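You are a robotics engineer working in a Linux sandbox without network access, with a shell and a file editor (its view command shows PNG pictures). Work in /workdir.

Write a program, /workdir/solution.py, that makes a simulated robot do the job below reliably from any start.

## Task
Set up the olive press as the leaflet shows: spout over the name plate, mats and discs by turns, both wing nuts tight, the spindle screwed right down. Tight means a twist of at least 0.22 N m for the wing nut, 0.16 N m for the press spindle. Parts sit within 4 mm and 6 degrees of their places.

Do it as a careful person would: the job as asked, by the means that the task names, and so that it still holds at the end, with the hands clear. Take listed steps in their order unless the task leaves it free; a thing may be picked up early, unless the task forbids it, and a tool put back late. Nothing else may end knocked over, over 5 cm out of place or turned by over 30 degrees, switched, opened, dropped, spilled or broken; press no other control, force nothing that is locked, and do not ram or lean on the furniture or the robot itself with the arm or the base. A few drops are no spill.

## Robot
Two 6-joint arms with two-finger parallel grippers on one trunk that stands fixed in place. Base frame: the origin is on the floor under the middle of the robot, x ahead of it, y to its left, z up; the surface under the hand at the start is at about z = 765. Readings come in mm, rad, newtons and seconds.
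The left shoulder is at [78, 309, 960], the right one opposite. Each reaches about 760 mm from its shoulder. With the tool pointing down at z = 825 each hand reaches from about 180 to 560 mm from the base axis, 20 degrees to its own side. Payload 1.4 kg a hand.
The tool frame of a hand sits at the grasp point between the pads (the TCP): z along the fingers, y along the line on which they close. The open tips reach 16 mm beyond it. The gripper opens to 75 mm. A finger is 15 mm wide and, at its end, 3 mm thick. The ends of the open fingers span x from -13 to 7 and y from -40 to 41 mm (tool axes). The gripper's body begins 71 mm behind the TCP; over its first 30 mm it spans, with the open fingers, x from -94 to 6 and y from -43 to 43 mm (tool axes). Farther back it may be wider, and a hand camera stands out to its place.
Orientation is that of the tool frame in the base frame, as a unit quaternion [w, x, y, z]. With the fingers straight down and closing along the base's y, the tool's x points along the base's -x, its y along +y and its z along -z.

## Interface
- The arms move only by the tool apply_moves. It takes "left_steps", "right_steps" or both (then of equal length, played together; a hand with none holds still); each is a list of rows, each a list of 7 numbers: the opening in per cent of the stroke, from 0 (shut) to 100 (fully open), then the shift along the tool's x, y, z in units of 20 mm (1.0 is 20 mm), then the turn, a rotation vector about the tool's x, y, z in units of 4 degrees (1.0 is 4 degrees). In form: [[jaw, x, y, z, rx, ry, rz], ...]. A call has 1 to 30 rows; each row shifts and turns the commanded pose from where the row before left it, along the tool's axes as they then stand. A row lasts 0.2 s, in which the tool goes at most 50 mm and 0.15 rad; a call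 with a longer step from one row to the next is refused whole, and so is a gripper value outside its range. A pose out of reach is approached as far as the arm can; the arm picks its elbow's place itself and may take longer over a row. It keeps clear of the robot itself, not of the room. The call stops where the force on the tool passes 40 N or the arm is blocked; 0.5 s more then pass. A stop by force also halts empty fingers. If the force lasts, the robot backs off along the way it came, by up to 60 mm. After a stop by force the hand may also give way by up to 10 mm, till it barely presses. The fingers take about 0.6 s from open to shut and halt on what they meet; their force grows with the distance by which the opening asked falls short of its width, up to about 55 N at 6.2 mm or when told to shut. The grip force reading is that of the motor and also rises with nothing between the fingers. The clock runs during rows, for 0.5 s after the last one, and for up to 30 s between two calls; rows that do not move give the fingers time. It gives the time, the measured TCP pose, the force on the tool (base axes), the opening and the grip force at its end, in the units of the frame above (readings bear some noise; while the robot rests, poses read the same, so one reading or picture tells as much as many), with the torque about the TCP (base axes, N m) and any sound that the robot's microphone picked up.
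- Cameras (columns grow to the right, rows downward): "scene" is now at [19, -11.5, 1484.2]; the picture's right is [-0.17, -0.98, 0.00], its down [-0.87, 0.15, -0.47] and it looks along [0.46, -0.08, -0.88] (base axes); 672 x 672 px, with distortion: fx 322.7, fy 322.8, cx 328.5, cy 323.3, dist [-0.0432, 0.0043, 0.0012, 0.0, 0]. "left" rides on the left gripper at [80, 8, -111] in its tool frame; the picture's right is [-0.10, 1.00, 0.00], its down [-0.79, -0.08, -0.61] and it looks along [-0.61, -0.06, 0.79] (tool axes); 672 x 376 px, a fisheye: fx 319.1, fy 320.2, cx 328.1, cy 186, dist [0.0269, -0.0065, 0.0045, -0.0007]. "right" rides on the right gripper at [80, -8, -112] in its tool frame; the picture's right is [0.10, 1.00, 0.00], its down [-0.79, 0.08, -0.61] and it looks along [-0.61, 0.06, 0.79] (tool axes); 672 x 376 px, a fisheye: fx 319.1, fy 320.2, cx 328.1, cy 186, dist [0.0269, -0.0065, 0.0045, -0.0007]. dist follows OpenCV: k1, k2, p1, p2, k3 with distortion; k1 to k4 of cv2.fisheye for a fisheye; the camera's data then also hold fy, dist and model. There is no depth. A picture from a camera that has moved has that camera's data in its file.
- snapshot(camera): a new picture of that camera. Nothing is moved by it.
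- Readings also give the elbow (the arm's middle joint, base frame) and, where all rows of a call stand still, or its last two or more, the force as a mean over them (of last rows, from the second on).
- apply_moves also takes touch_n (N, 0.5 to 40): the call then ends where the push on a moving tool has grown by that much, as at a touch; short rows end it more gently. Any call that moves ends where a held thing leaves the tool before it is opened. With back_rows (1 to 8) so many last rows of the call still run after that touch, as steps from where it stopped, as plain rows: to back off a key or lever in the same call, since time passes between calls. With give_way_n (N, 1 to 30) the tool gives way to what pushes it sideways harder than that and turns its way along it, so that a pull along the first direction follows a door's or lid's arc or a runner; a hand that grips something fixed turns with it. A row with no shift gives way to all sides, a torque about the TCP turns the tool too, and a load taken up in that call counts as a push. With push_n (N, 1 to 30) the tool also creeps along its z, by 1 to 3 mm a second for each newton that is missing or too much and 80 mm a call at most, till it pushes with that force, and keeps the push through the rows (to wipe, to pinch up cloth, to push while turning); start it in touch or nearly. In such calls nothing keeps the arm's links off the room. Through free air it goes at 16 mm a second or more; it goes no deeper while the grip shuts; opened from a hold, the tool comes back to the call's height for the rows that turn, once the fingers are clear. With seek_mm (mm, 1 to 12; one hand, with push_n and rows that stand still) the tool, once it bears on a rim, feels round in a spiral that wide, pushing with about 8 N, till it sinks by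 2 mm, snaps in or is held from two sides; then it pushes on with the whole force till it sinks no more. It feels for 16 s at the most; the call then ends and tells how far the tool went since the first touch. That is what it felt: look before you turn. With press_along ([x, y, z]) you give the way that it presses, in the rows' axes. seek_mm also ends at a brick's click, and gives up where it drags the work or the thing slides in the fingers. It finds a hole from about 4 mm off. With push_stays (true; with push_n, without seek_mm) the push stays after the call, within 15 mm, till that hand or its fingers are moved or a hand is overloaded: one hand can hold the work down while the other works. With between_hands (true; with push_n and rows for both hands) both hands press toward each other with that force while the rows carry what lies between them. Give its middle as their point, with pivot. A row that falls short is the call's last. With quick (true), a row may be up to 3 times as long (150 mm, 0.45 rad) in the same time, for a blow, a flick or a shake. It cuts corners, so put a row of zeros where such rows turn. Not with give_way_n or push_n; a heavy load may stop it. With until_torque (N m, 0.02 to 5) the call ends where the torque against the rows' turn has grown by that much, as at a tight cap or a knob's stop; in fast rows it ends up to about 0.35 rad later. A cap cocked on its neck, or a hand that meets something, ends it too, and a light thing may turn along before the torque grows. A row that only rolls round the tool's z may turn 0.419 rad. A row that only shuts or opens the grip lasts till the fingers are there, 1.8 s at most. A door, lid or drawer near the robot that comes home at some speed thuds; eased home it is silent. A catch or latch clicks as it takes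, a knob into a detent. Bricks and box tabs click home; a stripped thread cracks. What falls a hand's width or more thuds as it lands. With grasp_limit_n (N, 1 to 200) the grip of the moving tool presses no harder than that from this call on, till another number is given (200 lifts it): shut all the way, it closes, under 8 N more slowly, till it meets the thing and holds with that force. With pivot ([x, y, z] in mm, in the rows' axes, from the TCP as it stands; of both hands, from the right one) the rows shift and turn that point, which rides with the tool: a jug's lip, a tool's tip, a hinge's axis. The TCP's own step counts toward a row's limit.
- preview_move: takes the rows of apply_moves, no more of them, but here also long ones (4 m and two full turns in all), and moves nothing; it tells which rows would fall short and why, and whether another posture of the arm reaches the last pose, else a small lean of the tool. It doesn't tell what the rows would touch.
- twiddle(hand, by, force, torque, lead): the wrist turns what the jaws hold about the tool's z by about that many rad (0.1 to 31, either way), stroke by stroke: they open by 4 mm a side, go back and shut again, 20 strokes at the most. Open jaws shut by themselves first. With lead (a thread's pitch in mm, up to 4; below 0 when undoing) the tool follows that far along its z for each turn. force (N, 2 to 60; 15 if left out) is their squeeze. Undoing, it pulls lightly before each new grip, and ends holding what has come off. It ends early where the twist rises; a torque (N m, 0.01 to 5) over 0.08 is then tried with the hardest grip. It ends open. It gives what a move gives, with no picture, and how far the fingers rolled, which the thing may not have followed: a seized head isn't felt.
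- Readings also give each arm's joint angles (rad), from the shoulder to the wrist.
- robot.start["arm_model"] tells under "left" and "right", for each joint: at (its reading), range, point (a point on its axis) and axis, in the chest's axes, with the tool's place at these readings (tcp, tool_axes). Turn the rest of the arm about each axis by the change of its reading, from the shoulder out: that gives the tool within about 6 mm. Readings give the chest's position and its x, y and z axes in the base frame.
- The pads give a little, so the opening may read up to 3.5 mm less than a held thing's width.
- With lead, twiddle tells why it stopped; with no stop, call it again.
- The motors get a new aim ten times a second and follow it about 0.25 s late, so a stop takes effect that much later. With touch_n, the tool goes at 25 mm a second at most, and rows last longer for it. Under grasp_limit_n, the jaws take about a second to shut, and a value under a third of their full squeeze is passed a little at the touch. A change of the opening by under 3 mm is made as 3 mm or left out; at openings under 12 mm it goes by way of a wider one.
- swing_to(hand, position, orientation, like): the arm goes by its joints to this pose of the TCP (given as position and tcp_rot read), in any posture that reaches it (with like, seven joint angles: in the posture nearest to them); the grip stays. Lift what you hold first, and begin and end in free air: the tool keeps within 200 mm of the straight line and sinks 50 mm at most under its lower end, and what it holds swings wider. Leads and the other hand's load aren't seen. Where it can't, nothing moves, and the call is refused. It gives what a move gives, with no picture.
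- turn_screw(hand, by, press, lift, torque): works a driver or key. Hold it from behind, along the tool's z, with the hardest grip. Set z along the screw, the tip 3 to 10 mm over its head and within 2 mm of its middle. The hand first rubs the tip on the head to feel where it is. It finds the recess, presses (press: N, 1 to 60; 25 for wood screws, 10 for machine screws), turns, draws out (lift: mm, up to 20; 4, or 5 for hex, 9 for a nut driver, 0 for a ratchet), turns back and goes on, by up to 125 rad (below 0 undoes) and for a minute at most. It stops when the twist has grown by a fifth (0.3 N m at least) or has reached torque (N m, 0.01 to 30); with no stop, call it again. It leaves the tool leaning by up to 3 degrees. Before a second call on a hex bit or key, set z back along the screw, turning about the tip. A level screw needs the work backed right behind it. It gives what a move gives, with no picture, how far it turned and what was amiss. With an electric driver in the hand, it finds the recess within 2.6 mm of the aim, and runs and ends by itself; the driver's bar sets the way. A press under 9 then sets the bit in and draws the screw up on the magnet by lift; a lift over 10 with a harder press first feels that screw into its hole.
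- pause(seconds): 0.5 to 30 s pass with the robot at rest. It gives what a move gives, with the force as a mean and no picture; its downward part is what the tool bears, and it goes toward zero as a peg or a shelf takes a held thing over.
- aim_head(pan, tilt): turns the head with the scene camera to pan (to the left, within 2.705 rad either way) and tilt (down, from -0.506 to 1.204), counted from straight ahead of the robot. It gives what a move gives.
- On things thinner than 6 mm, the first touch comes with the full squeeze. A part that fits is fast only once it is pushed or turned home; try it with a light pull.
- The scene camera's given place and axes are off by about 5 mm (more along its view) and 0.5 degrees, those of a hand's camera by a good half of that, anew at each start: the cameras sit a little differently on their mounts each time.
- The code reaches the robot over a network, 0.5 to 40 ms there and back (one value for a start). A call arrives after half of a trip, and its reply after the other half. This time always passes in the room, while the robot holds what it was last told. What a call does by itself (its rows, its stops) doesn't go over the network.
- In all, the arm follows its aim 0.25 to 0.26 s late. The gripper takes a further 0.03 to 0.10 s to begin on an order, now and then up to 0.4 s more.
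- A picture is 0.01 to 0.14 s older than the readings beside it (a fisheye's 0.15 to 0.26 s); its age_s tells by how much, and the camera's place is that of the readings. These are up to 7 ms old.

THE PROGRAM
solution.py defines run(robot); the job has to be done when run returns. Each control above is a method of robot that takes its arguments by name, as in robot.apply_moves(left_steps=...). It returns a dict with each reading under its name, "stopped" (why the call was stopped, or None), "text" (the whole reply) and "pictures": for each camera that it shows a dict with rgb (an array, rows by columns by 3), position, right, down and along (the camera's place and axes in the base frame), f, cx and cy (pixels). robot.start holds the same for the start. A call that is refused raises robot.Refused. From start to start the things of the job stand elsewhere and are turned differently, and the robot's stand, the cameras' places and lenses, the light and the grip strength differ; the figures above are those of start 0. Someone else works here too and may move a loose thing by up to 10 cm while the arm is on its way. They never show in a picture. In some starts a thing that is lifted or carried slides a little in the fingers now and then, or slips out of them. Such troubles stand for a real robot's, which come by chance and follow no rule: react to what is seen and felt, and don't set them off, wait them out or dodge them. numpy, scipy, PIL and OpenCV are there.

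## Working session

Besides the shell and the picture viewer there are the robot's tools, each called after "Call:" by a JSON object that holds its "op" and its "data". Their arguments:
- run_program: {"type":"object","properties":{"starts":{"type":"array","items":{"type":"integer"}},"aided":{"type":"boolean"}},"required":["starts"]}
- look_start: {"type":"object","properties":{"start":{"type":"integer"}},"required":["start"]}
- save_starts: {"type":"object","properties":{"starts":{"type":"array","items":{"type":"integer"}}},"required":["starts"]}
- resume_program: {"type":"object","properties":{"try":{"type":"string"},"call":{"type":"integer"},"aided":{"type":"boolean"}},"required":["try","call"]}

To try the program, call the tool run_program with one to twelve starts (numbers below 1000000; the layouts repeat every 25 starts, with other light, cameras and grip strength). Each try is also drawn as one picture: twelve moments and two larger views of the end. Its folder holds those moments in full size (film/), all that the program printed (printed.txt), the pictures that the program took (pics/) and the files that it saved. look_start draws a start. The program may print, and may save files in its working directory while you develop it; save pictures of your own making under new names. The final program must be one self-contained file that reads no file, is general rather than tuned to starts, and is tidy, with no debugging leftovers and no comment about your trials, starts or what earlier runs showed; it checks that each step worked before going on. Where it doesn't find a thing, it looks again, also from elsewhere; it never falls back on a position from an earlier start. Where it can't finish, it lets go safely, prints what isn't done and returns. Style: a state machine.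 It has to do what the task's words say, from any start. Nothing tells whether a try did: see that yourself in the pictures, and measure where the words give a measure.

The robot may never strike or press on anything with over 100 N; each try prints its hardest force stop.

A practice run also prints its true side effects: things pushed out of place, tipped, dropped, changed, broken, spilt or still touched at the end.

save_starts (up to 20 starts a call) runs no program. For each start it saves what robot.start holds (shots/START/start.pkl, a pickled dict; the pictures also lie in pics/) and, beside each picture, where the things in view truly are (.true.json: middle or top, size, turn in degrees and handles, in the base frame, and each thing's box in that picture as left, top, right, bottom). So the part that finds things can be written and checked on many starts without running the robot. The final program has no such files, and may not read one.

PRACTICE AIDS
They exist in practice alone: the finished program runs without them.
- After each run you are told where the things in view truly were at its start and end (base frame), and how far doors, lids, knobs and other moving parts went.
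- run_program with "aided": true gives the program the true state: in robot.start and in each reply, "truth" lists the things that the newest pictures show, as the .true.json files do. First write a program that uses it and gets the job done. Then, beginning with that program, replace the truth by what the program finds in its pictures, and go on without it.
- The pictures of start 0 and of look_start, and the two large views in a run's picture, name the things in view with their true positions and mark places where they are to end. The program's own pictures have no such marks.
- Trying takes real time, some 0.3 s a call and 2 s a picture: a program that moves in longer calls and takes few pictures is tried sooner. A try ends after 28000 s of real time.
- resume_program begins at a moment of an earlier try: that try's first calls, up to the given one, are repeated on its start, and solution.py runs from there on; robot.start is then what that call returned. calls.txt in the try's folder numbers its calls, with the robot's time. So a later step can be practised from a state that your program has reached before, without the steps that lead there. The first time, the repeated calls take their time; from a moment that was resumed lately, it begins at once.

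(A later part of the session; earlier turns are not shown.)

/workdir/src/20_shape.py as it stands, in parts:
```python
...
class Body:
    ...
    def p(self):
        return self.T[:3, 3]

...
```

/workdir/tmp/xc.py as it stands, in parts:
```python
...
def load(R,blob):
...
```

```bash
cd /workdir && cat > tmp/a20.py <<'E'
import pickle,glob,sys,numpy as np
np.set_printoptions(precision=2,suppress=True,linewidth=200)
for f in sorted(glob.glob('runs/%s*/o.pkl'%sys.argv[1])):
    O=pickle.load(open(f,'rb'))
    for h in('right','left'):
        for k in dict.fromkeys(o[1] for o in O):
            R=[o for o in O if o[:2]==(h,k)]; e=np.array([o[2] for o in R]+[o[4] for o in R]); p=np.array([o[3] for o in R]+[o[5] for o in R])
            print(h[0],'%-5s'%k,'mean',(e.mean(0)*100).round().astype(int),'sd',(e.std(0)*100).round().astype(int),'p',p.mean(0).round(1),p.std(0).round(1))
E
python tmp/a20.py 022
```

```text
r a1    mean [   5 -241  497 -305   -5    2] sd [ 11  82 197  98   8  12] p [-1.3 -0.3 -1.7] [1.  0.7 2.7]
r a1.5  mean [   1 -168  335 -220   -1   -2] sd [  9  60 131  67  10   8] p [-1.1 -0.4 -0.9] [1.1 0.6 2.7]
r long  mean [   2 -172  355 -230   -1   -2] sd [  9  95 195  97   4  11] p [-1.2 -0.3 -1.6] [1.3 0.8 2.9]
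r slow  mean [   5 -198  440 -263   -5    5] sd [ 10  64 153  78   7   8] p [-1.6 -0.7 -2.9] [0.9 0.5 1.9]
r short mean [   3 -194  389 -245   -2   10] sd [ 15  86 198  98  10   9] p [-1.3 -0.5 -1.1] [1.2 0.7 2.8]
l a1    mean [-79 -93 152 -33 -38  57] sd [37 54 95 55 59 84] p [-7.6 -5.8  0.6] [3.4 2.6 3.8]
l a1.5  mean [-84 -63  98  -1 -41  69] sd [ 24 110 216 108  56  80] p [-8.1 -6.4  0.2] [2.7 1.2 4.6]
l long  mean [-80 -87 162 -29 -51  76] sd [ 24  57 108  76  58  88] p [-8.3 -6.  -0.7] [2.6 1.3 3.8]
l slow  mean [-85 -92 155 -17 -55  76] sd [ 24  72 107 102  63  97] p [-8.8 -6.3  0.2] [2.  1.2 4.4]
l short mean [-87 -95 150  -9 -51  86] sd [ 30  56 118  78  67  96] p [-9.1 -6.3  0.7] [2.  1.3 4.7]
r a1    mean [  -5 -180  384 -358    2   -3] sd [  8  99 233 103   7  16] p [ 3.2  1.3 -1.5] [2.6 1.9 3.2]
r a1.5  mean [  -1 -184  369 -363    1  -13] sd [  7  92 206  76   6  15] p [ 3.5  2.  -0.5] [2.5 1.7 3.1]
r long  mean [  -1 -148  313 -330    3  -12] sd [  9 107 238  89   6  15] p [ 3.5  2.1 -0.9] [2.5 1.8 2.6]
r slow  mean [  -1 -163  348 -345    0   -2] sd [  7  88 198  79   8  11] p [ 3.3  2.  -1.1] [2.3 1.5 2.6]
r short mean [  -2 -145  311 -327    0    5] sd [ 11  93 198 111  11  20] p [ 3.4  1.6 -1.3] [2.1 1.3 1.9]
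l a1    mean [  0 -18  18  -5  -3  -4] sd [  9  97 204 109  11  14] p [-0.3  0.1  0.6] [0.8 0.7 2.1]
l a1.5  mean [ -2 -36  71 -36  -3  -9] sd [ 13  61 141  79  10   8] p [-0.4  0.1 -0.1] [0.8 0.7 1.4]
l long  mean [ -4 -33  75 -31  -4  -3] sd [  8  81 173  97   8  15] p [-0.7  0.1 -0.6] [0.6 0.7 1.9]
l slow  mean [ -1  -4 -11  13  -4  -1] sd [  6 113 230 126   8  13] p [-0.4 -0.   0.9] [0.6 0.5 2.1]
l short mean [-3 -4  7  8 -1  4] sd [ 11  76 166  92  11  10] p [-0.6  0.2 -0.2] [0.6 0.9 2. ]
```

```bash
cd /workdir && ls && wc -l src/*.py && cat src/40_arm.py src/70_skills.py
```

```text
pics
runs
shots
solution.py
src
start0
tmp
tools
  167 src/10_geom.py
  167 src/20_shape.py
  187 src/25_parts.py
   91 src/27_handling.py
  189 src/30_view.py
   68 src/32_search.py
   75 src/35_hand.py
  174 src/40_arm.py
  126 src/50_world.py
  116 src/55_find.py
  120 src/60_plan.py
  134 src/65_moves.py
   77 src/70_skills.py
  349 src/80_job.py
 2040 total


# ------------------------------------------------------------------ the arms

STIFFNESS = np.array([80e3, 80e3, 80e3, 10e3, 10e3, 10e3])
FRICTION = np.radians([0.1, 0.27, 0.24, 0.24, 0.15, 0.1])
SHAKE = np.radians([0.4, 0.8, -0.8, 0.8, -0.65, 0.65])
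TREMOR = (1, -0.85, 0.72, -0.6, 0.5, -0.4, 0.3, -0.2, 0)
# An arm's errors: joint offsets, sag per N m, the pose of its foot, and a rest that depends on the posture.
ERROR_MEAN = np.r_[np.zeros(6), np.radians([0, 0.04, 0.05, 0.3, 1.0, 0]), 0, 0, -1, 0, np.radians(-0.6), 0, np.zeros(6)]
ERROR_SPREAD = np.r_[np.radians([0.3, 0.5, 0.6, 3.0, 1.5, 2.0, 1e-3, 0.05, 0.12, 0.25, 1.0, 1e-3]),
                     13, 6, 2, np.radians([0.25, 0.4, 0.01]), 0.7, 0.7, 0.6, np.radians([0.15, 0.15, 0.15])]
REST = slice(18, 24)


class Arm:
    """One arm: its readings, its errors and the rows that move it."""

    def __init__(self, robot, hand):
        self.robot, self.hand = robot, hand
        self.errors = ERROR_MEAN.copy()
        self.held, self.weight = None, 0.0
        self.q, self.travel, self.known = np.zeros(6), 0.0, (None, None)
        self.read(robot.start)
        self.command, self.jaw, self.play = self.reading.copy(), STROKE, 0.0
        self.relax()
        self.mount = camera_mount(robot.start["pictures"][hand], self.reading)

    def read(self, reply):
        w, x, y, z = reply[self.hand + "_tcp_rot"]
        self.reading = pose(Rotation.from_quat([x, y, z, w]).as_matrix(), reply[self.hand + "_position"])
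        self.opening = reply[self.hand + "_opening"]
        self.force, self.torque = np.array(reply[self.hand + "_wrist_force"]), np.array(reply[self.hand + "_ft_torque"])
        a, side = reply[self.hand + "_joint angles"], 1 if self.hand == "right" else -1
        q = np.array([side * a[0], a[1], a[3], a[4], side * (np.pi / 2 - a[5]), -side * a[6]])
        self.travel += np.linalg.norm(q - self.q)
        self.q = q

    def shift(self, x):
        self.errors = self.errors + x

    def bend(self, q, errors):
        """By how much the joints truly stand off their readings."""
        T, points, axes = arm_frames(self.hand, q)
        load = np.zeros(6)
        for centre, newtons, n in (((points[1] + points[2]) / 2, 11.8, 2), ((points[2] + points[3]) / 2, 9.8, 3),
                                   (points[4], 4.9, 4), (apply(T, [-35, 0, -100]), 8.8, 6)):
            lever = (centre - points[:n]) / 1000
            load[:n] += newtons * (lever[:, 0] * axes[:n, 1] - lever[:, 1] * axes[:n, 0])
        return errors[:6] + errors[6:12] * load - [self.play, 0, 0, 0, 0, 0]

    def footing(self, errors):
        foot = pose(p=shoulder(self.hand))
        return nudged(foot, errors[12:18]) @ inv(foot)

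    def true_pose(self, q, errors=None):
        """Where the tool truly is when the joints read q."""
        e = self.errors if errors is None else errors
        return self.footing(e) @ arm_frames(self.hand, q + self.bend(q, e))[0] @ nudged(np.eye(4), e[REST])

    @property
    def T(self):
        key = (self.q.tobytes(), self.errors.tobytes(), self.play)
        if key != self.known[0]:
            self.known = (key, self.true_pose(self.q))
        return self.known[1]

    @property
    def grip(self):
        return self.held.local if self.held else np.eye(4)

    def joints(self, T):
        """The readings at which the tool truly is at T, and the spare reach there; rougher for many poses at once."""
        true, spare = joints_for(self.hand, inv(self.footing(self.errors)) @ T @ inv(nudged(np.eye(4), self.errors[REST])))
        q = true - self.errors[:6]
        for _ in range(2 if T.ndim == 2 else 0):
            q = true - self.bend(q, self.errors)
        return q, spare

    def send(self, postures, **options):
        """Commands these joint angles, one row each."""
        rows, ends = [], []
        for q in postures:
            T = arm_frames(self.hand, np.clip(q, LIMITS[:, 0] + 0.01, LIMITS[:, 1] - 0.01))[0]
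            at = before = ends[-1] if ends else self.command
            step = difference(T, before)
            n = int(max(np.linalg.norm(step[:3]) / 48, np.linalg.norm(step[3:]) / 0.145)) + 1
            for k in range(n):
                D = inv(at) @ nudged(before, step * (k + 1) / n)
                shift, turn = D[:3, 3].round(1), np.degrees(rotvec(D[:3, :3])).round(2)
                at = at @ pose(rot(np.radians(turn)), shift)
                ends.append(at)
                rows.append([100 * self.jaw / STROKE, *(shift / 20).tolist(), *(turn / 4).tolist()])
        for i in range(0, len(rows), 30):
            reply = self.robot.apply_moves(**{self.hand + "_steps": rows[i:i + 30]}, **options)
            self.read(reply)
            self.command = self.reading.copy() if reply["stopped"] else ends[i:i + 30][-1]
            self.play = np.radians(0.1) * np.tanh((joints_for(self.hand, self.command)[0][0] - self.q[0]) / 0.002)
            if reply["stopped"]:
                self.relax()
                raise Interrupted(reply["stopped"])

    def relax(self):
        """Takes the place where the arm has got to as its goal."""
        self.goal, self.lead, self.trim = self.q.copy(), np.zeros(6), np.zeros(6)

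    def follow(self, postures, shake=0.0, press=0.0, **options):
        """Takes the joints through these angles, leading each by its friction; a dying tremor frees them from it at the end."""
        commands = []
        for q in postures:
            self.lead, self.goal = np.clip(self.lead + (q - self.goal), -FRICTION, FRICTION), q
            lifting = jacobian(self.hand, q, apply(arm_frames(self.hand, q)[0], self.grip[:3, 3]))[2]
            middle = q + self.trim + lifting * (self.weight - press) / STIFFNESS
            commands.append(middle + self.lead)
        if shake:
            self.lead = np.zeros(6)
            commands += [middle + a * SHAKE for a in TREMOR if abs(a) <= shake]
        self.send(commands, **options)

    @property
    def aim(self):
        return self.true_pose(self.goal)

    def trace(self, poses, **how):
        postures = [self.joints(T) for T in poses]
        if min(ease_of(*posture) for posture in postures) < -2.5:
            raise Setback("a pose is out of the %s arm's reach" % self.hand)
        self.follow([q for q, _ in postures], **how)

    def line(self, T, step=10.0, **how):
        start = self.aim
        x = difference(T, start)
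        n = int(max(np.linalg.norm(x[:3]), 100 * np.linalg.norm(x[3:])) / step) + 1
        self.trace([nudged(start, x * k / n) for k in range(1, n + 1)], **how)

    def miss(self, T):
        """By how much the tool, or the foot of what it holds, stands off its place for the tool pose T."""
        return ((self.T - T) @ self.grip)[:3, 3]

    def settle(self, T, within=0.6, tries=4):
        """Brings the tool to T, trimming the command by what is missing."""
        for _ in range(tries):
            self.line(T, 6.0, shake=1.0)
            if np.linalg.norm(self.miss(T) * [1, 1, 0.4]) < within:
                return
            self.trim += 0.6 * (self.goal - self.q)

    def set_jaws(self, opening, **options):
        if opening != self.jaw or options:
            self.jaw = float(opening)
            self.send([joints_for(self.hand, self.command)[0]], **options)

    def bulk(self):
        """The hand and the forearm as things that the other arm keeps clear of."""
        _, points, axes = arm_frames(self.hand, self.q)
        along = unit(points[3] - points[2])
        forearm = pose(np.column_stack([np.cross(axes[2], along), axes[2], along]), points[2])
        return [Body("hand", HAND_BULK, self.T), Body("forearm", FOREARM_BULK, self.footing(self.errors) @ forearm)]

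    def view(self):
        view = View(self.robot.snapshot(camera=self.hand)["pictures"][self.hand])
        T = self.T
        view.T = T @ self.mount
        side = 1 if self.hand == "right" else -1
        rack = block_corners((6, -20), (-side * (self.opening / 2 + 20), side * (36 - self.opening / 2)), (-64, -80))
        for corners in (*finger_corners(self.opening), rack, block_corners((5, -90), (-40, 0, 40), (-73, -120))):
            view.cover(apply(T, corners))
        return view

    def slope(self, local):
        """How the pose of something on the tool changes with each of the arm's errors."""
        T = self.T @ local
        steps = np.diag(ERROR_SPREAD * 0.01)
        return np.array([difference(self.true_pose(self.q, self.errors + d) @ local, T) / d.sum() for d in steps]).T


# ------------------------------------------------------------------ what the hands do

def twists(T, degrees):
    return [T @ turn for turn in headings(-degrees, degrees + 1, 8)]


def close_on(hold, T, squeeze):
    """Takes the open fingers from their stand-off to the tool pose T and shuts them on the part."""
    arm = hold.arm
    arm.settle(moved(T, 18 * hold.way), within=1.2, tries=2)
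    arm.line(T, 4.0, shake=0.6)
    if np.linalg.norm(arm.miss(T)) > 1.5:
        arm.settle(T, within=1.2, tries=2)
    if np.linalg.norm(arm.miss(T)) > 4.5:
        raise Setback("something is in the fingers' way")
    arm.set_jaws(0, grasp_limit_n=squeeze)
    if not hold.grip.width - 6 < arm.opening < hold.grip.width + 3:
        raise Setback("the fingers shut to %.0f mm, not %.0f" % (arm.opening, hold.grip.width))


def pose_in_fingers(arm, body, grip):
    """The part's pose on the tool once the pads have centred it and turned it square to them."""
    x = difference(inv(arm.T) @ body.T @ grip.T, np.eye(4))
    return nudged(np.eye(4), x * [1, 0, 1, 0, 1, 0]) @ inv(grip.T)


def let_go(arm, opening, way):
    arm.jaw = float(opening)
    arm.relax()
    arm.follow([arm.goal] * 4)
    if arm.opening < opening - 4:
        arm.follow([arm.goal] * 4)
    arm.line(moved(arm.aim, STAND_OFF * way), 5.0)


def wind(arm, axis, degrees, lead, step=5.0, **how):
    """Takes the tool clockwise round an upright axis and down along the thread."""
    start = moved(arm.aim, -axis)
    angles = np.linspace(0, degrees, int(abs(degrees) / step) + 2)[1:]
    arm.trace([turned(-np.radians(a), axis - UP * lead * a / 360) @ start for a in angles], **how)


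def lower_into(arm, seated, mouth):
    """Lowers the held part from a mouth, given as a shift from the tool pose at its seat; tells whether it went down."""
    depth = mouth[2]
    for sunk in [3.0, *np.arange(7.0, depth - 2, 9.0), max(depth + 1, 7.0)]:
        shift = np.r_[mouth[:2] * np.clip((11 - sunk) / 8, 0, 1), depth - sunk]
        arm.line(moved(seated, shift), 3.0, shake=0.6)
        if arm.miss(seated)[2] - max(shift[2], 0) > 3.3:
            arm.line(moved(seated, shift - 2 * UP), shake=1.0)
            if arm.miss(seated)[2] - max(shift[2], 0) > 3.3:
                return False
    return True


def start_thread(arm, lead):
    """Turns the held nut or spindle onto its thread; tells by a light pull whether it has caught."""
    wind(arm, arm.held.p, FIRST_TURN, lead, press=2.0, shake=0.6)
    arm.relax()
    before = arm.aim
    arm.line(raised(before, 7), 3.0, shake=0.6)
    caught = arm.miss(before)[2] < 3.5
    if caught:
        arm.line(before)
    return caught


def tighten(arm, axis, degrees, torque):
    """Turns on with the hardest grip; tells whether the twist was reached within that angle."""
    arm.set_jaws(0, grasp_limit_n=200)
    while degrees > 0 and arm.torque[2] < torque:
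        step = np.clip(20 * (torque - arm.torque[2]), 2, 6)
        wind(arm, axis, step, 0, 2.0)
        degrees -= step
    return arm.torque[2] >= torque
```

```bash
cd /workdir && cat src/80_job.py
```

```text
# ------------------------------------------------------------------ the state machine

class Job:
    """Each state is a method that does one thing, checks it and returns the next state."""

    def __init__(self, robot):
        self.robot = robot
        self.world = World([Arm(robot, "right"), Arm(robot, "left")])
        self.base, self.fitted = None, []
        self.part = self.hold = self.target = None
        self.search = self.view = self.strokes = None
        self.astray, self.snug = True, False
        self.setbacks = collections.Counter()

    def run(self):
        state = self.survey
        while state:
            try:
                state = state()
            except (Setback, self.robot.Refused) as trouble:
                print("Setback with the %s: %s." % (self.step.name, trouble))
                self.setbacks[len(self.fitted)] += 1
                state = self.recover if self.setbacks[len(self.fitted)] < 14 else self.finish

    # -------------------------------------------------------------- what the states share

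    @property
    def step(self):
        return STEPS[len(self.fitted)]

    @property
    def seat(self):
        return self.base.T @ pose(p=(0, self.step.y, self.step.z))

    @property
    def receiver(self):
        return next(b for b in (self.base, *self.fitted) if b.name == self.step.onto)

    @property
    def mouth(self):
        """Where the part's foot enters, as a shift from its seat."""
        return apply(self.receiver.T, (0, self.step.y, self.step.mouth)) - self.seat[:3, 3]

    def loose(self, *names):
        return [b for b in self.world.named(*names) if b not in self.fitted]

    def missing(self, name):
        return sum(step.name == name for step in STEPS) - len(self.world.named(name))

    def other(self, arm):
        return next(a for a in self.world.arms if a is not arm)

    def room(self, arm):
        return Room([b for b in self.world.bodies if b.holder is not arm] + self.other(arm).bulk())

    def park(self, arm):
        T = pose(DOWN_POSE, shoulder(arm.hand) * [1, 1.55, 1] + [195, 0, 30])
        if np.linalg.norm(arm.aim[:3, 3] - T[:3, 3]) > 40:
            travel(arm, self.room(arm), T)

    def go(self, arm, T):
        self.park(self.other(arm))
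        travel(arm, self.room(arm), T)

    def look(self, arm, poses=()):
        doubtful = [b for b in [self.part] + [self.receiver] * (self.step.onto == "pin") if b in self.world.bodies]
        self.view = self.world.look(arm, doubtful, poses)
        if any(self.view.refutes(b, 80) for b in self.world.named("tray", "base")):
            self.astray = True
            raise Setback("the base or a tray is not where it was")
        return self.view

    def plan(self, body):
        return plan_move(self.world, body, self.seat, (self.step.drop, self.mouth[2] + HOVER))

    def lose(self, body):
        """Forgets where a part is and begins a search round its last place."""
        if body.holder:
            self.world.detach(body.holder, np.eye(6))
        self.world.remove(body)
        self.search = Search(self.world, [body, body.copy(self.seat)])

    def watch(self, arm, slip=1.0):
        """Finds how the part lies in the fingers now."""
        body = arm.held
        if arm.opening < self.hold.grip.width - 8:
            raise Setback("it has slipped out of the fingers")
        self.world.loosen(body, slippage(arm.grip, slip))
        if not self.look(arm, twists(body.T, PARTS[body.name].twist * (slip > 1))).confirms(body):
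            slips = [arm.T @ pose(rot([0, np.radians(a), 0]), np.add(PAD, (x, 0, z))) @ moved(arm.grip, np.negative(PAD))
                     for a in range(-40, 41, 10) for x in (-5, 0, 5) for z in (0, 5)]
            self.world.loosen(body, slippage(arm.grip, 3))
            if not self.look(arm, slips).confirms(body):
                raise Setback("it does not show between the fingers")

    def call_helper(self, arm):
        """Sets the other arm's camera to look at the mouth from the side."""
        helper, target = self.other(arm), self.seat[:3, 3] + self.mouth
        side, room = np.sign(shoulder(helper.hand)[1]), self.room(helper)
        eyes = [around(target, side * bearing, rise, distance)
                for distance in (250, 300, 350) for bearing in (115, 130, 145) for rise in (20, 30, 42)]
        helper.set_jaws(STROKE)
        travel(helper, room, vantage(helper, room, target, eyes))
        return helper

    def unsettle(self):
        """Allows for what handling may have shifted on the press; the pin leans freely in the pan's hole."""
        self.world.loosen(self.base, spread(0.3, 0, 0, 0.2))
        for body, step in zip(self.fitted, STEPS):
            self.world.loosen(body, spread(0.7, 0.2, 0.4, 0.4))
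            if body.name == "pin":
                body.T = raised(self.fitted[0].T, step.z - STEPS[0].z)
                self.world.add(body, spread(0.6, 0.3, 5, 1))

    # -------------------------------------------------------------- states

    def survey(self):
        """Finds the base, the trays and the leaflet, and learns each arm's errors from pictures of its tray."""
        world = self.world
        for arm in world.arms:
            self.park(arm)
        for pan, tilt in ((-0.12, 1.05), (0.15, 0.9), (-0.4, 1.2)):
            self.robot.aim_head(pan=pan, tilt=tilt)
            found = find_furniture(View(self.robot.snapshot(camera="scene")["pictures"]["scene"]))
            if found:
                break
        else:
            raise Setback("the base and the trays are not in view")
        mounted = self.fitted + [self.part] * bool(self.strokes)
        for body in world.bodies:
            if not body.holder:
                world.remove(body)
        world.add_all(*found)
        before, self.base, self.search, self.astray = self.base, world.named("base")[0], Search(world), False
        for arm, tray in zip(world.arms, sorted(world.named("tray"), key=lambda b: b.p[1])):
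            side, views = np.sign(shoulder(arm.hand)[1]), []
            for x, y, z, heading in ((-170, 30, 170, 0), (-30, 70, 165, -15)):
                self.go(arm, grasp(tray.p + (x, side * y, z), side * heading, 0))
                views.append(world.look(arm))
            best = likeliest(views, [Body("tray", shape, tray.T @ turn) for shape in TRAYS for turn in TWOFOLD], [])
            tray.shape, tray.T = best.shape, best.T
            for view in views:
                world.absorb(arm, view, [tray]) if view is views[-1] else fit(view, [tray.copy()], block_diag(spread(2, 2, 0.5, 0.5), spread(1e-3, 1e-3, 1e-3, 1e-3)))
                self.search.add(view)
            self.view = views[-1]
        for body in mounted:
            body.T = self.base.T @ inv(before.T) @ body.T
            world.add(body, spread(2, 0.5, 1, 2))
        return self.choose

    def choose(self):
        """Decides what comes next."""
        if len(self.fitted) == len(STEPS):
            return self.finish
        if self.astray:
            return self.survey
        if self.search:
            return self.locate
        if self.strokes:
            return self.screw
        if self.part and self.part.holder:
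            return self.carry
        (_, legs), self.part = min(((self.plan(b), b) for b in self.loose(self.step.name)), key=lambda choice: choice[0][0])
        if not legs:
            self.lose(self.part)
            raise Setback("no grip takes it to its seat")
        self.hold = legs[0][0][1]
        return self.pick

    def locate(self):
        """Looks for the missing parts in the pictures so far, and takes one more from elsewhere."""
        for name in PARTS:
            self.search.find(name, self.missing(name))
        if not any(map(self.missing, PARTS)) or len(self.search.eyes) > 11:
            self.search = None
            self.astray = not self.loose(self.step.name)
            if self.astray:
                raise Setback("it is nowhere to be seen")
            return self.choose
        for arm, T in self.search.overlooks(self.view):
            if not arm.held and Room(self.world.bodies).hand_gap(T, STROKE) > 25:
                self.go(arm, T)
                arm.set_jaws(STROKE)
                self.search.add(self.look(arm))
                return self.locate
        self.astray = True
        raise Setback("no place is left to look from")

    def pick(self):
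        """Checks that the part still lies there, takes it and lifts it clear."""
        body, hold, arm, part = self.part, self.hold, self.hold.arm, PARTS[self.part.name]
        body.T = body.T @ hold.turn
        planned = body.T @ hold.grip.T
        arm.set_jaws(hold.opening)
        self.go(arm, moved(planned, STAND_OFF * hold.way))
        self.world.loosen(body, spread(2, 0.4, 1, 3))
        if not self.look(arm).confirms(body):
            self.lose(body)
            raise Setback("it is not where it was")
        x = difference(body.T @ hold.grip.T, planned)
        if np.linalg.norm(x[:3]) > 5 or np.degrees(np.linalg.norm(x[3:])) > 9:
            raise Setback("it lies otherwise than it seemed")
        rise = lift_height(Room(self.world.others(body)), body)
        close_on(hold, body.T @ hold.grip.T, part.squeeze)
        grip = pose_in_fingers(arm, body, hold.grip)
        self.world.attach(body, arm, grip, slippage(grip, 0.5))
        arm.weight = part.weight
        arm.relax()
        arm.line(raised(arm.aim, rise), 4.0, shake=0.3)
        self.watch(arm, 1.5)
        return self.carry

    def carry(self):
        """Brings the held part over its seat, or over a free spot where it can be gripped anew."""
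        arm = self.part.holder
        _, legs = self.plan(self.part)
        legs = legs or plan_move(self.world, self.part)[1]
        if not legs:
            raise Setback("it cannot be put anywhere as it is held")
        berth, self.hold = legs[0][1]
        self.target = berth.body.T @ self.hold.turn
        self.go(arm, raised(self.target, berth.rises[1]) @ inv(arm.grip))
        return self.fit if np.linalg.norm(berth.body.p - self.seat[:3, 3]) < 15 else self.set_down

    def set_down(self):
        arm = self.part.holder
        self.watch(arm, 1.0)
        arm.line(raised(self.target, -1) @ inv(arm.grip), 3.0, shake=0.6)
        self.world.detach(arm, spread(2, 1.5, 4, 5))
        let_go(arm, self.hold.opening, self.hold.way)
        if not self.look(arm).confirms(self.part):
            self.lose(self.part)
        return self.choose

    def fit(self):
        """Lines the part up with both cameras, lowers it onto its seat and lets it go."""
        body, arm, step = self.part, self.part.holder, self.step
        helper = self.call_helper(arm)
        for attempt in range(8):
            self.unsettle()
            self.watch(arm, 1.0)
            self.look(helper)
            seated = raised(self.seat, step.drop) @ self.hold.turn @ inv(arm.grip)
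            mouth = self.mouth - step.drop * UP + rot_z(2.4 * attempt) @ [0.5 * np.sqrt(max(attempt - 1, 0)), 0, 0]
            arm.line(moved(seated, mouth + 8 * UP))
            arm.settle(moved(seated, mouth + 3.5 * UP), 0.5)
            if lower_into(arm, seated, mouth) and (body.name not in THREADS or start_thread(arm, THREADS[body.name].lead)):
                self.world.detach(arm, spread(1.5, 2, 2, 2))
                body.T = raised(body.T, -step.drop)
                let_go(arm, self.hold.opening, rot_z(yaw_of(arm.T @ inv(seated))) @ self.hold.way)
                return self.inspect
            arm.relax()
            arm.line(raised(arm.aim, mouth[2] + 9 - arm.miss(seated)[2]), 4.0)
            arm.line(moved(seated, mouth + 9 * UP), shake=0.6)
        raise Setback("it does not go onto the " + step.onto)

    def inspect(self):
        """Measures how the part sits."""
        body, arm = self.part, self.hold.arm
        self.unsettle()
        if body.name == "pin":
            body.T = self.seat
            self.world.add(body, spread(1, 1.5, 6, 1))
        views = [self.look(a) for a in (self.other(arm), arm)]
        if not any(view.confirms(body) for view in views):
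            self.lose(body)
            raise Setback("it is not on its seat")
        off = inv(self.seat) @ body.T
        askew = abs(np.degrees(yaw_of(off))) if body.name == "pan" else 0
        if np.linalg.norm(off[:3, 3] * [1, 1, 0.8]) > 3.2 or max(askew, tilt_of(off) * (0.3 if body.name == "pin" else 0.7)) > 4:
            if body.name not in THREADS:
                raise Setback("it sits %.1f mm and %.1f degrees off" % (np.linalg.norm(off[:3, 3]), max(askew, tilt_of(off))))
        if body.name in THREADS:
            self.strokes, self.snug = 1, False
        else:
            self.fitted.append(body)
        return self.choose

    def screw(self):
        """Gives the nut or the spindle one stroke, and tightens it once it has come down."""
        body, thread, world = self.part, THREADS[self.part.name], self.world
        lowest = body.copy(turned(0, self.seat[:3, 3] - thread.length * UP))
        body.T = turned(yaw_of(body.T), [*lowest.p[:2], body.p[2]])
        height = np.clip(body.p[2] - lowest.p[2], 0, thread.length)
        berth = Berth(world.arms, Room(world.others(body)), lowest, thread.grips, ROUND, (max(height - 3, 0), height + 2))
        last = self.hold.arm
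        self.hold, degrees = hold, _ = plan_stroke(berth, yaw_of(body.T), lambda arm, grip: 40 * (arm is not last) + 200 * (self.snug and not grip.firm))
        arm, planned = hold.arm, body.T @ hold.turn
        body.T = planned
        arm.set_jaws(hold.opening)
        self.go(arm, moved(planned @ hold.grip.T, STAND_OFF * hold.way))
        world.loosen(body, spread(0.4, 0.6, 0.3, 5))
        if not self.look(arm, twists(planned, 24)).confirms(body) and not self.look(arm, twists(planned, 88)).confirms(body):
            raise Setback("it does not show on its thread")
        self.strokes += 1
        if self.strokes > 70:
            raise Setback("it does not come tight")
        behind = np.degrees(wrap(yaw_of(body.T) - yaw_of(planned)))
        if abs(behind) > 10:
            return self.screw
        body.T = turned(yaw_of(body.T), [*self.seat[:2, 3], body.p[2]])
        close_on(hold, body.T @ hold.grip.T, 22)
        arm.relax()
        before = arm.T
        try:
            wind(arm, body.p, degrees + behind, thread.lead, 3.0 if self.snug else 5.0, until_torque=0.2)
            self.snug = False
        except Interrupted:
            self.snug = True
        left = degrees + behind + np.degrees(yaw_of(arm.T @ inv(before)))
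        tight = self.snug and hold.grip.firm and tighten(arm, body.p, left + 4, thread.torque)
        gone = turned(yaw_of(arm.T @ inv(before)))
        body.T = raised(body.T @ gone, thread.lead * yaw_of(gone) / (2 * np.pi))
        let_go(arm, hold.opening, gone[:3, :3] @ hold.way)
        if tight:
            self.strokes = None
            self.fitted.append(body)
        return self.choose

    def recover(self):
        """Opens the fingers unless they hold a part, and forgets parts that are no longer where they were."""
        for arm in self.world.arms:
            if arm.held and arm.opening < self.hold.grip.width - 8:
                self.lose(arm.held)
            if not arm.held and arm.jaw == 0:
                arm.set_jaws(min(max(arm.opening + 10, self.hold.opening), STROKE))
        return self.choose

    def finish(self):
        """Puts down what is held, takes the hands clear and tells what is left undone."""
        for arm in self.world.arms:
            with contextlib.suppress(Setback, self.robot.Refused):
                for _, (berth, self.hold) in plan_move(self.world, arm.held)[1] if arm.held else ():
                    self.target = berth.body.T @ self.hold.turn
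                    self.go(arm, raised(self.target, 30) @ inv(arm.grip))
                    self.set_down()
            with contextlib.suppress(Setback, self.robot.Refused):
                arm.set_jaws(max(arm.jaw, min(arm.opening + 10, STROKE)))
                if arm.held:
                    self.lose(arm.held)
                self.park(arm)
        undone = [step.name for step in STEPS[len(self.fitted):]]
        print("Not done: %s." % ", ".join(undone) if undone else "The press is set up.")


def run(robot):
    Job(robot).run()
```

```bash
cd /workdir && cat src/60_plan.py src/65_moves.py
```

```text
# ------------------------------------------------------------------ planning

class Room:
    """Things to keep clear of."""

    def __init__(self, bodies):
        self.bodies = [(b.shape, inv(b.T)) for b in bodies]
        self.beads = np.vstack([np.c_[apply(b.T, b.shape.beads[:, :3]), b.shape.beads[:, 3]] for b in bodies])
        corners = [apply(b.T, b.shape.beads[:, :3]) for b in bodies]
        self.bounds = [(c.min(0) - 40, c.max(0) + 40) for c in corners]

    def distances(self, pts, radius=0.0):
        gap = np.minimum(pts[:, 2] - TABLE, 30.0 + radius)
        for (shape, back), (lo, hi) in zip(self.bodies, self.bounds):
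            near = np.all((pts > lo) & (pts < hi), 1)
            if near.any():
                gap[near] = np.minimum(gap[near], shape.distance(apply(back, pts[near])))
        return gap - radius

    def distance(self, pts, radius=0.0):
        return self.distances(pts, radius).min()

    def hand_gap(self, T, opening):
        hull = hull_at(round(opening))
        local = (self.beads[:, :3] - T[:3, 3]) @ T[:3, :3]
        near = (local[:, 2] < 50) & (np.abs(local[:, 1]) < 95) & (np.abs(local[:, 0]) < 135)
        return min(self.distance(apply(T, hull.corners)), np.min(hull.distance(local[near]) - self.beads[near, 3], initial=30.0))

    def load_gap(self, shape, T):
        local = (self.beads[:, :3] - T[:3, 3]) @ T[:3, :3]
        near = np.all((local > shape.beads[:, :3].min(0) - 35) & (local < shape.beads[:, :3].max(0) + 35), 1)
        return min(self.distance(apply(T, shape.beads[:, :3]), shape.beads[:, 3]),
                   np.min(shape.distance(local[near]) - self.beads[near, 3], initial=30.0))

    def gap(self, arm, q):
        """The least distance from the arm at these joint angles, with its load, to anything."""
        T, points = arm.true_pose(q), arm_frames(arm.hand, q)[1]
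        links = np.array([points[3], points[4], 0.7 * points[3] + 0.3 * points[2]])
        gap = min(self.hand_gap(T, arm.opening), self.distance(links, 38.0))
        return min(gap, self.load_gap(arm.held.shape, T @ arm.grip)) if arm.held else gap


def route(arm, room, goal):
    """Legs of joint angles that take the arm to the goal pose with room to spare."""
    ends = [(arm.goal, arm.aim), (arm.joints(goal)[0], goal)]
    floors = [min(room.gap(arm, q), 6.0) - 1.0 for q, _ in ends]

    def clear(postures, most):
        for q in postures:
            p = arm.true_pose(q)[:3, 3]
            wanted = min(most, *[f + 0.2 * max(np.linalg.norm(p - T[:3, 3]) - 70, 0) for f, (_, T) in zip(floors, ends)])
            if room.gap(arm, q) < wanted:
                return False
        return True

    def between(a, b):
        steps = np.linspace(0, 1, int(np.abs((b - a) * [550, 500, 400, 250, 200, 150]).max() / 14) + 3)[1:-1]
        return (a + s * (b - a) for s in sorted(steps, key=lambda s: (s * 7.3) % 1))

    def exits(q, T, most):
        found = [[q]]
        for way in [UP] + [unit([np.cos(a), np.sin(a), rise]) for rise in (1.5, 0.5) for a in np.radians([180, 140, 220, 100, 260])]:
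            leg = [q]
            for k in range(1, 17):
                step, spare = arm.joints(pose(T[:3, :3], T[:3, 3] + 15 * k * way))
                if ease_of(step, spare) < 0 or not clear([step], most):
                    break
                leg = leg + [step]
                if k in (3, 6, 9, 12, 16):
                    found.append(leg)
        return found

    for most in (22.0, 10.0):
        if clear(between(ends[0][0], ends[1][0]), most):
            return [arm.goal], ends[1][0], []
        pairs = sorted(itertools.product(*[exits(q, T, most) for q, T in ends]), key=lambda pair: len(pair[0]) + len(pair[1]))
        for out, back in pairs:
            if clear(between(out[-1], back[-1]), most):
                return out, back[-1], back[-2::-1]
    raise Setback("no free way for the " + arm.hand + " arm")


def sweep(a, b):
    """Joint angles from a to b, slow at both ends."""
    s = np.linspace(0, 1, int(np.abs(b - a).max() * 13) + 3)[1:]
    return list(a + (s - 0.1 * np.sin(2 * np.pi * s))[:, None] * (b - a))


def travel(arm, room, goal):
    out, over, back = route(arm, room, goal)
    postures = out[1:] + sweep(out[-1], over) + back
    arm.trim = np.zeros(6)
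    arm.follow(postures + postures[-1:])


def vantage(arm, room, target, eyes):
    """A tool pose with the camera at the first workable of these places and the target beside or below the fingers."""
    for eye in eyes:
        best = (0.0, None)
        for heading, pitch in itertools.product(range(-90, 91, 10), (0, 10, 20, 30, 40)):
            R = grasp((0, 0, 0), heading, pitch)[:3, :3]
            T = pose(R, eye - R @ arm.mount[:3, 3])
            x, y, z = unit(apply(inv(T @ arm.mount), target))
            across, below = np.degrees(np.arctan2([abs(x), -y], z))
            freedom = min(max(across - 28, below - 6), 50 - across, 27 - below, below + 12)
            if freedom > 2 and ease_of(*joints_for(arm.hand, T)) > 8:
                q, spare = arm.joints(T)
                score = min(freedom, 9) + 0.2 * min(ease_of(q, spare), 25)
                if score > best[0] and ease_of(q, spare) > 0 and room.gap(arm, q) > 25:
                    best = (score, T)
        if best[1] is not None:
            return best[1]
    raise Setback("no place to look from")


def around(target, bearing, rise, distance):
    bearing, rise = np.radians([bearing, rise])
    return target + distance * np.array([np.cos(bearing) * np.cos(rise), np.sin(bearing) * np.cos(rise), np.sin(rise)])


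# ------------------------------------------------------------------ choosing arms and grips

Hold = collections.namedtuple("Hold", "arm grip turn opening way")
STAND_OFF, HOVER, FIRST_TURN = 40.0, 12.0, 60


def effort(arm, tools):
    ease = ease_of(*arm.joints(tools))
    return np.where(ease > 1, np.maximum(22 - ease, 0) ** 2 / 50, np.inf)


def tightness(gap):
    return np.where(gap > 0.2, 0.5 * np.maximum(4 - gap, 0) ** 2, np.inf)


class Berth:
    """A pose in which a part lies or is to lie, and the cost there of each arm, grip and equal turn of the part."""

    def __init__(self, arms, room, body, grips, turns, rises, swing=0):
        self.arms, self.room, self.body, self.grips, self.turns, self.rises = arms, room, body, grips, turns, rises
        held = turns @ np.array([grip.T for grip in grips])[:, None]
        self.tools = raised(body.T @ held, rises[0])
        self.stations = [raised(body.T @ held, dz) for dz in np.linspace(*rises, 4)[1:]]
        self.stations += [body.T @ turn @ held for turn in headings(-swing, 0, 20)]
        lowest = self.tools[..., 2, 3] + np.array([(T[:, 2, :3] @ hull_at(round(grip.width) + 8).corners.T).min(1)
                                                   for T, grip in zip(self.tools, grips)])
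        self.floor = tightness(lowest - TABLE)
        common = np.array([grip.cost for grip in grips])[:, None] + 12 * self.tools[..., 2, 1] ** 2 + self.floor
        self.cost = np.array([effort(arm, np.array([self.tools, *self.stations[2:]])).max(0) + common for arm in arms])
        self.holds = {}

    def check(self, index):
        """Adds to one cost what nearness to other things costs; tells whether that was known already."""
        if index in self.holds:
            return True
        arm, grip, turn, T = self.arms[index[0]], self.grips[index[1]], self.turns[index[2]], self.tools[index[1:]]
        carried = min(self.room.hand_gap(station[index[1:]], grip.width) for station in [self.tools, *self.stations])
        part = Room([self.body.copy(T @ inv(grip.T))])
        best = (np.inf, None)
        ways = (unit(UP - T[2, 1] * T[:3, 1]), 0.0), (-T[:3, 2], 0.5)
        for (way, detour), (spare, risk) in itertools.product(ways, ((16, 0.0), (8, 1.0))):
            opening, backs = min(grip.width + spare, STROKE), [moved(T, way * d) for d in (0, 8, 20, STAND_OFF)]
            if tightness(carried) + detour + risk < best[0] and effort(arm, backs[-1]) < np.inf:
                cost = tightness(min(carried, *[self.room.hand_gap(back, opening) for back in backs])) + detour + risk
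                if cost < best[0] and min(part.hand_gap(back, opening) for back in backs) > 0.2:
                    best = (cost, Hold(arm, grip, turn, opening, way))
        self.cost[index] += best[0] - self.floor[index[1:]] - 1.0
        self.holds[index] = best[1]
        return False


def cheapest_chain(berths, legs):
    """The cost and the legs of the best way to take a part from the first berth to the second, by way of others."""
    table = np.array([berth.cost.min(2).ravel() for berth in berths])
    while True:
        reached, came = np.r_[0.0, np.full(len(berths) - 1, np.inf)], {}
        for _ in range(legs):
            lifted = reached[:, None] + table
            total = lifted.min(0) + table + 12.0
            for i in np.flatnonzero(total.min(1) < reached - 1e-6):
                k = total[i].argmin()
                reached[i], came[i] = total[i, k], (lifted[:, k].argmin(), k)
        chain, known, i = [], True, 1
        while i in came:
            source, k = came[i]
            leg = []
            for j in (source, i):
                a, g = divmod(k, len(berths[j].grips))
                index = (a, g, berths[j].cost[a, g].argmin())
                known &= berths[j].check(index)
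                table[j, k] = berths[j].cost[a, g].min()
                leg.append((berths[j], berths[j].holds[index]))
            chain, i = [leg] + chain, source
        if known:
            return reached[1], chain


def free_spots(world, room):
    """Places between the trays and on them that lie farthest from everything."""
    rims = np.vstack([apply(b.T, b.shape.beads[:, :3])[:, :2] for b in world.named("tray", "base")])
    spots = np.array(tiles(rims.min(0), rims.max(0), 15))
    spots = spots[Delaunay(rims).find_simplex(spots[:, None, :2] + [(-40, 0), (40, 0), (0, -40), (0, 40)]).min(1) >= 0]
    clearance = np.array([np.linalg.norm(room.beads[:, :2] - spot[:2], axis=1).min() for spot in spots])
    for _ in range(3):
        spot = spots[clearance.argmax()]
        clearance[np.linalg.norm(spots - spot, axis=1) < 50] = 0
        yield spot + FELT * UP * (room.distance(spot[None] + 4 * UP) < 0)


def lift_height(room, body):
    return next((dz for dz in range(25, 110, 5) if room.load_gap(body.shape, raised(body.T, dz)) > 10), 110)


def plan_move(world, body, seat=None, rises=None):
    """The cost of bringing a part to its seat, or without one to a free spot, and the legs of the way."""
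    part, arms = PARTS[body.name], world.arms
    room = Room(world.others(body))
    grips = part.grips + ([Grip(inv(body.local), body.holder.opening + 2)] if body.holder else [])
    start = Berth(arms, room, body, grips, part.turns, (0, lift_height(room, body)))
    if body.holder:
        index = (arms.index(body.holder), len(grips) - 1, 0)
        start.cost[:] = np.inf
        start.cost[index], start.holds[index] = 0.0, None

    def relays():
        stays = [body.copy(moved(T, spot)) for spot in free_spots(world, room) for rest in part.rests if rest.steady
                 for T in headings(0, rest.period, 20, rest.T)]
        return [Berth(arms, room, stay, grips, part.turns, (0, 30)) for stay in stays if room.load_gap(stay.shape, raised(stay.T, 6)) > 4]

    if seat is None:
        return min((cheapest_chain([start, relay], 1) for relay in relays()), key=lambda plan: plan[0], default=(np.inf, []))
    threaded = body.name in THREADS
    goal = Berth(arms, room, body.copy(seat), grips, ROUND if threaded else part.turns, rises, FIRST_TURN * threaded)
    cost, chain = cheapest_chain([start, goal], 1)
    return (cost, chain) if cost < 30 else cheapest_chain([start, goal, *relays()], 3)


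def plan_stroke(berth, yaw, handicap):
    """The hold from which a nut or the spindle turns farthest clockwise, the turn that it starts at, and how far."""
    steps, best = len(ROUND), None
    firsts = [int(np.ceil(np.degrees(yaw) / 10)) + half for half in (0, steps // 2)]
    order = (np.array(firsts)[:, None] - np.arange(16)) % steps
    extra = np.array([[handicap(arm, grip) for grip in berth.grips] for arm in berth.arms])
    while not best:
        mean = np.cumsum(berth.cost[:, :, order], 3) / np.arange(1, 17)
        worth = 10.0 * np.arange(16) - 6 * mean - extra[:, :, None, None] - np.where(np.arange(16) < 3, np.inf, 0)
        a, g, half, n = np.unravel_index(worth.argmax(), worth.shape)
        if worth.max() == -np.inf:
            raise Setback("no hold to turn the %s by" % berth.body.name)
        if all([berth.check((a, g, i)) for i in order[half, :n + 1]]):
            best = berth.holds[a, g, order[half, 0]]._replace(turn=TWOFOLD[half])
    return best, 10 * n - (-np.degrees(yaw)) % 10
```

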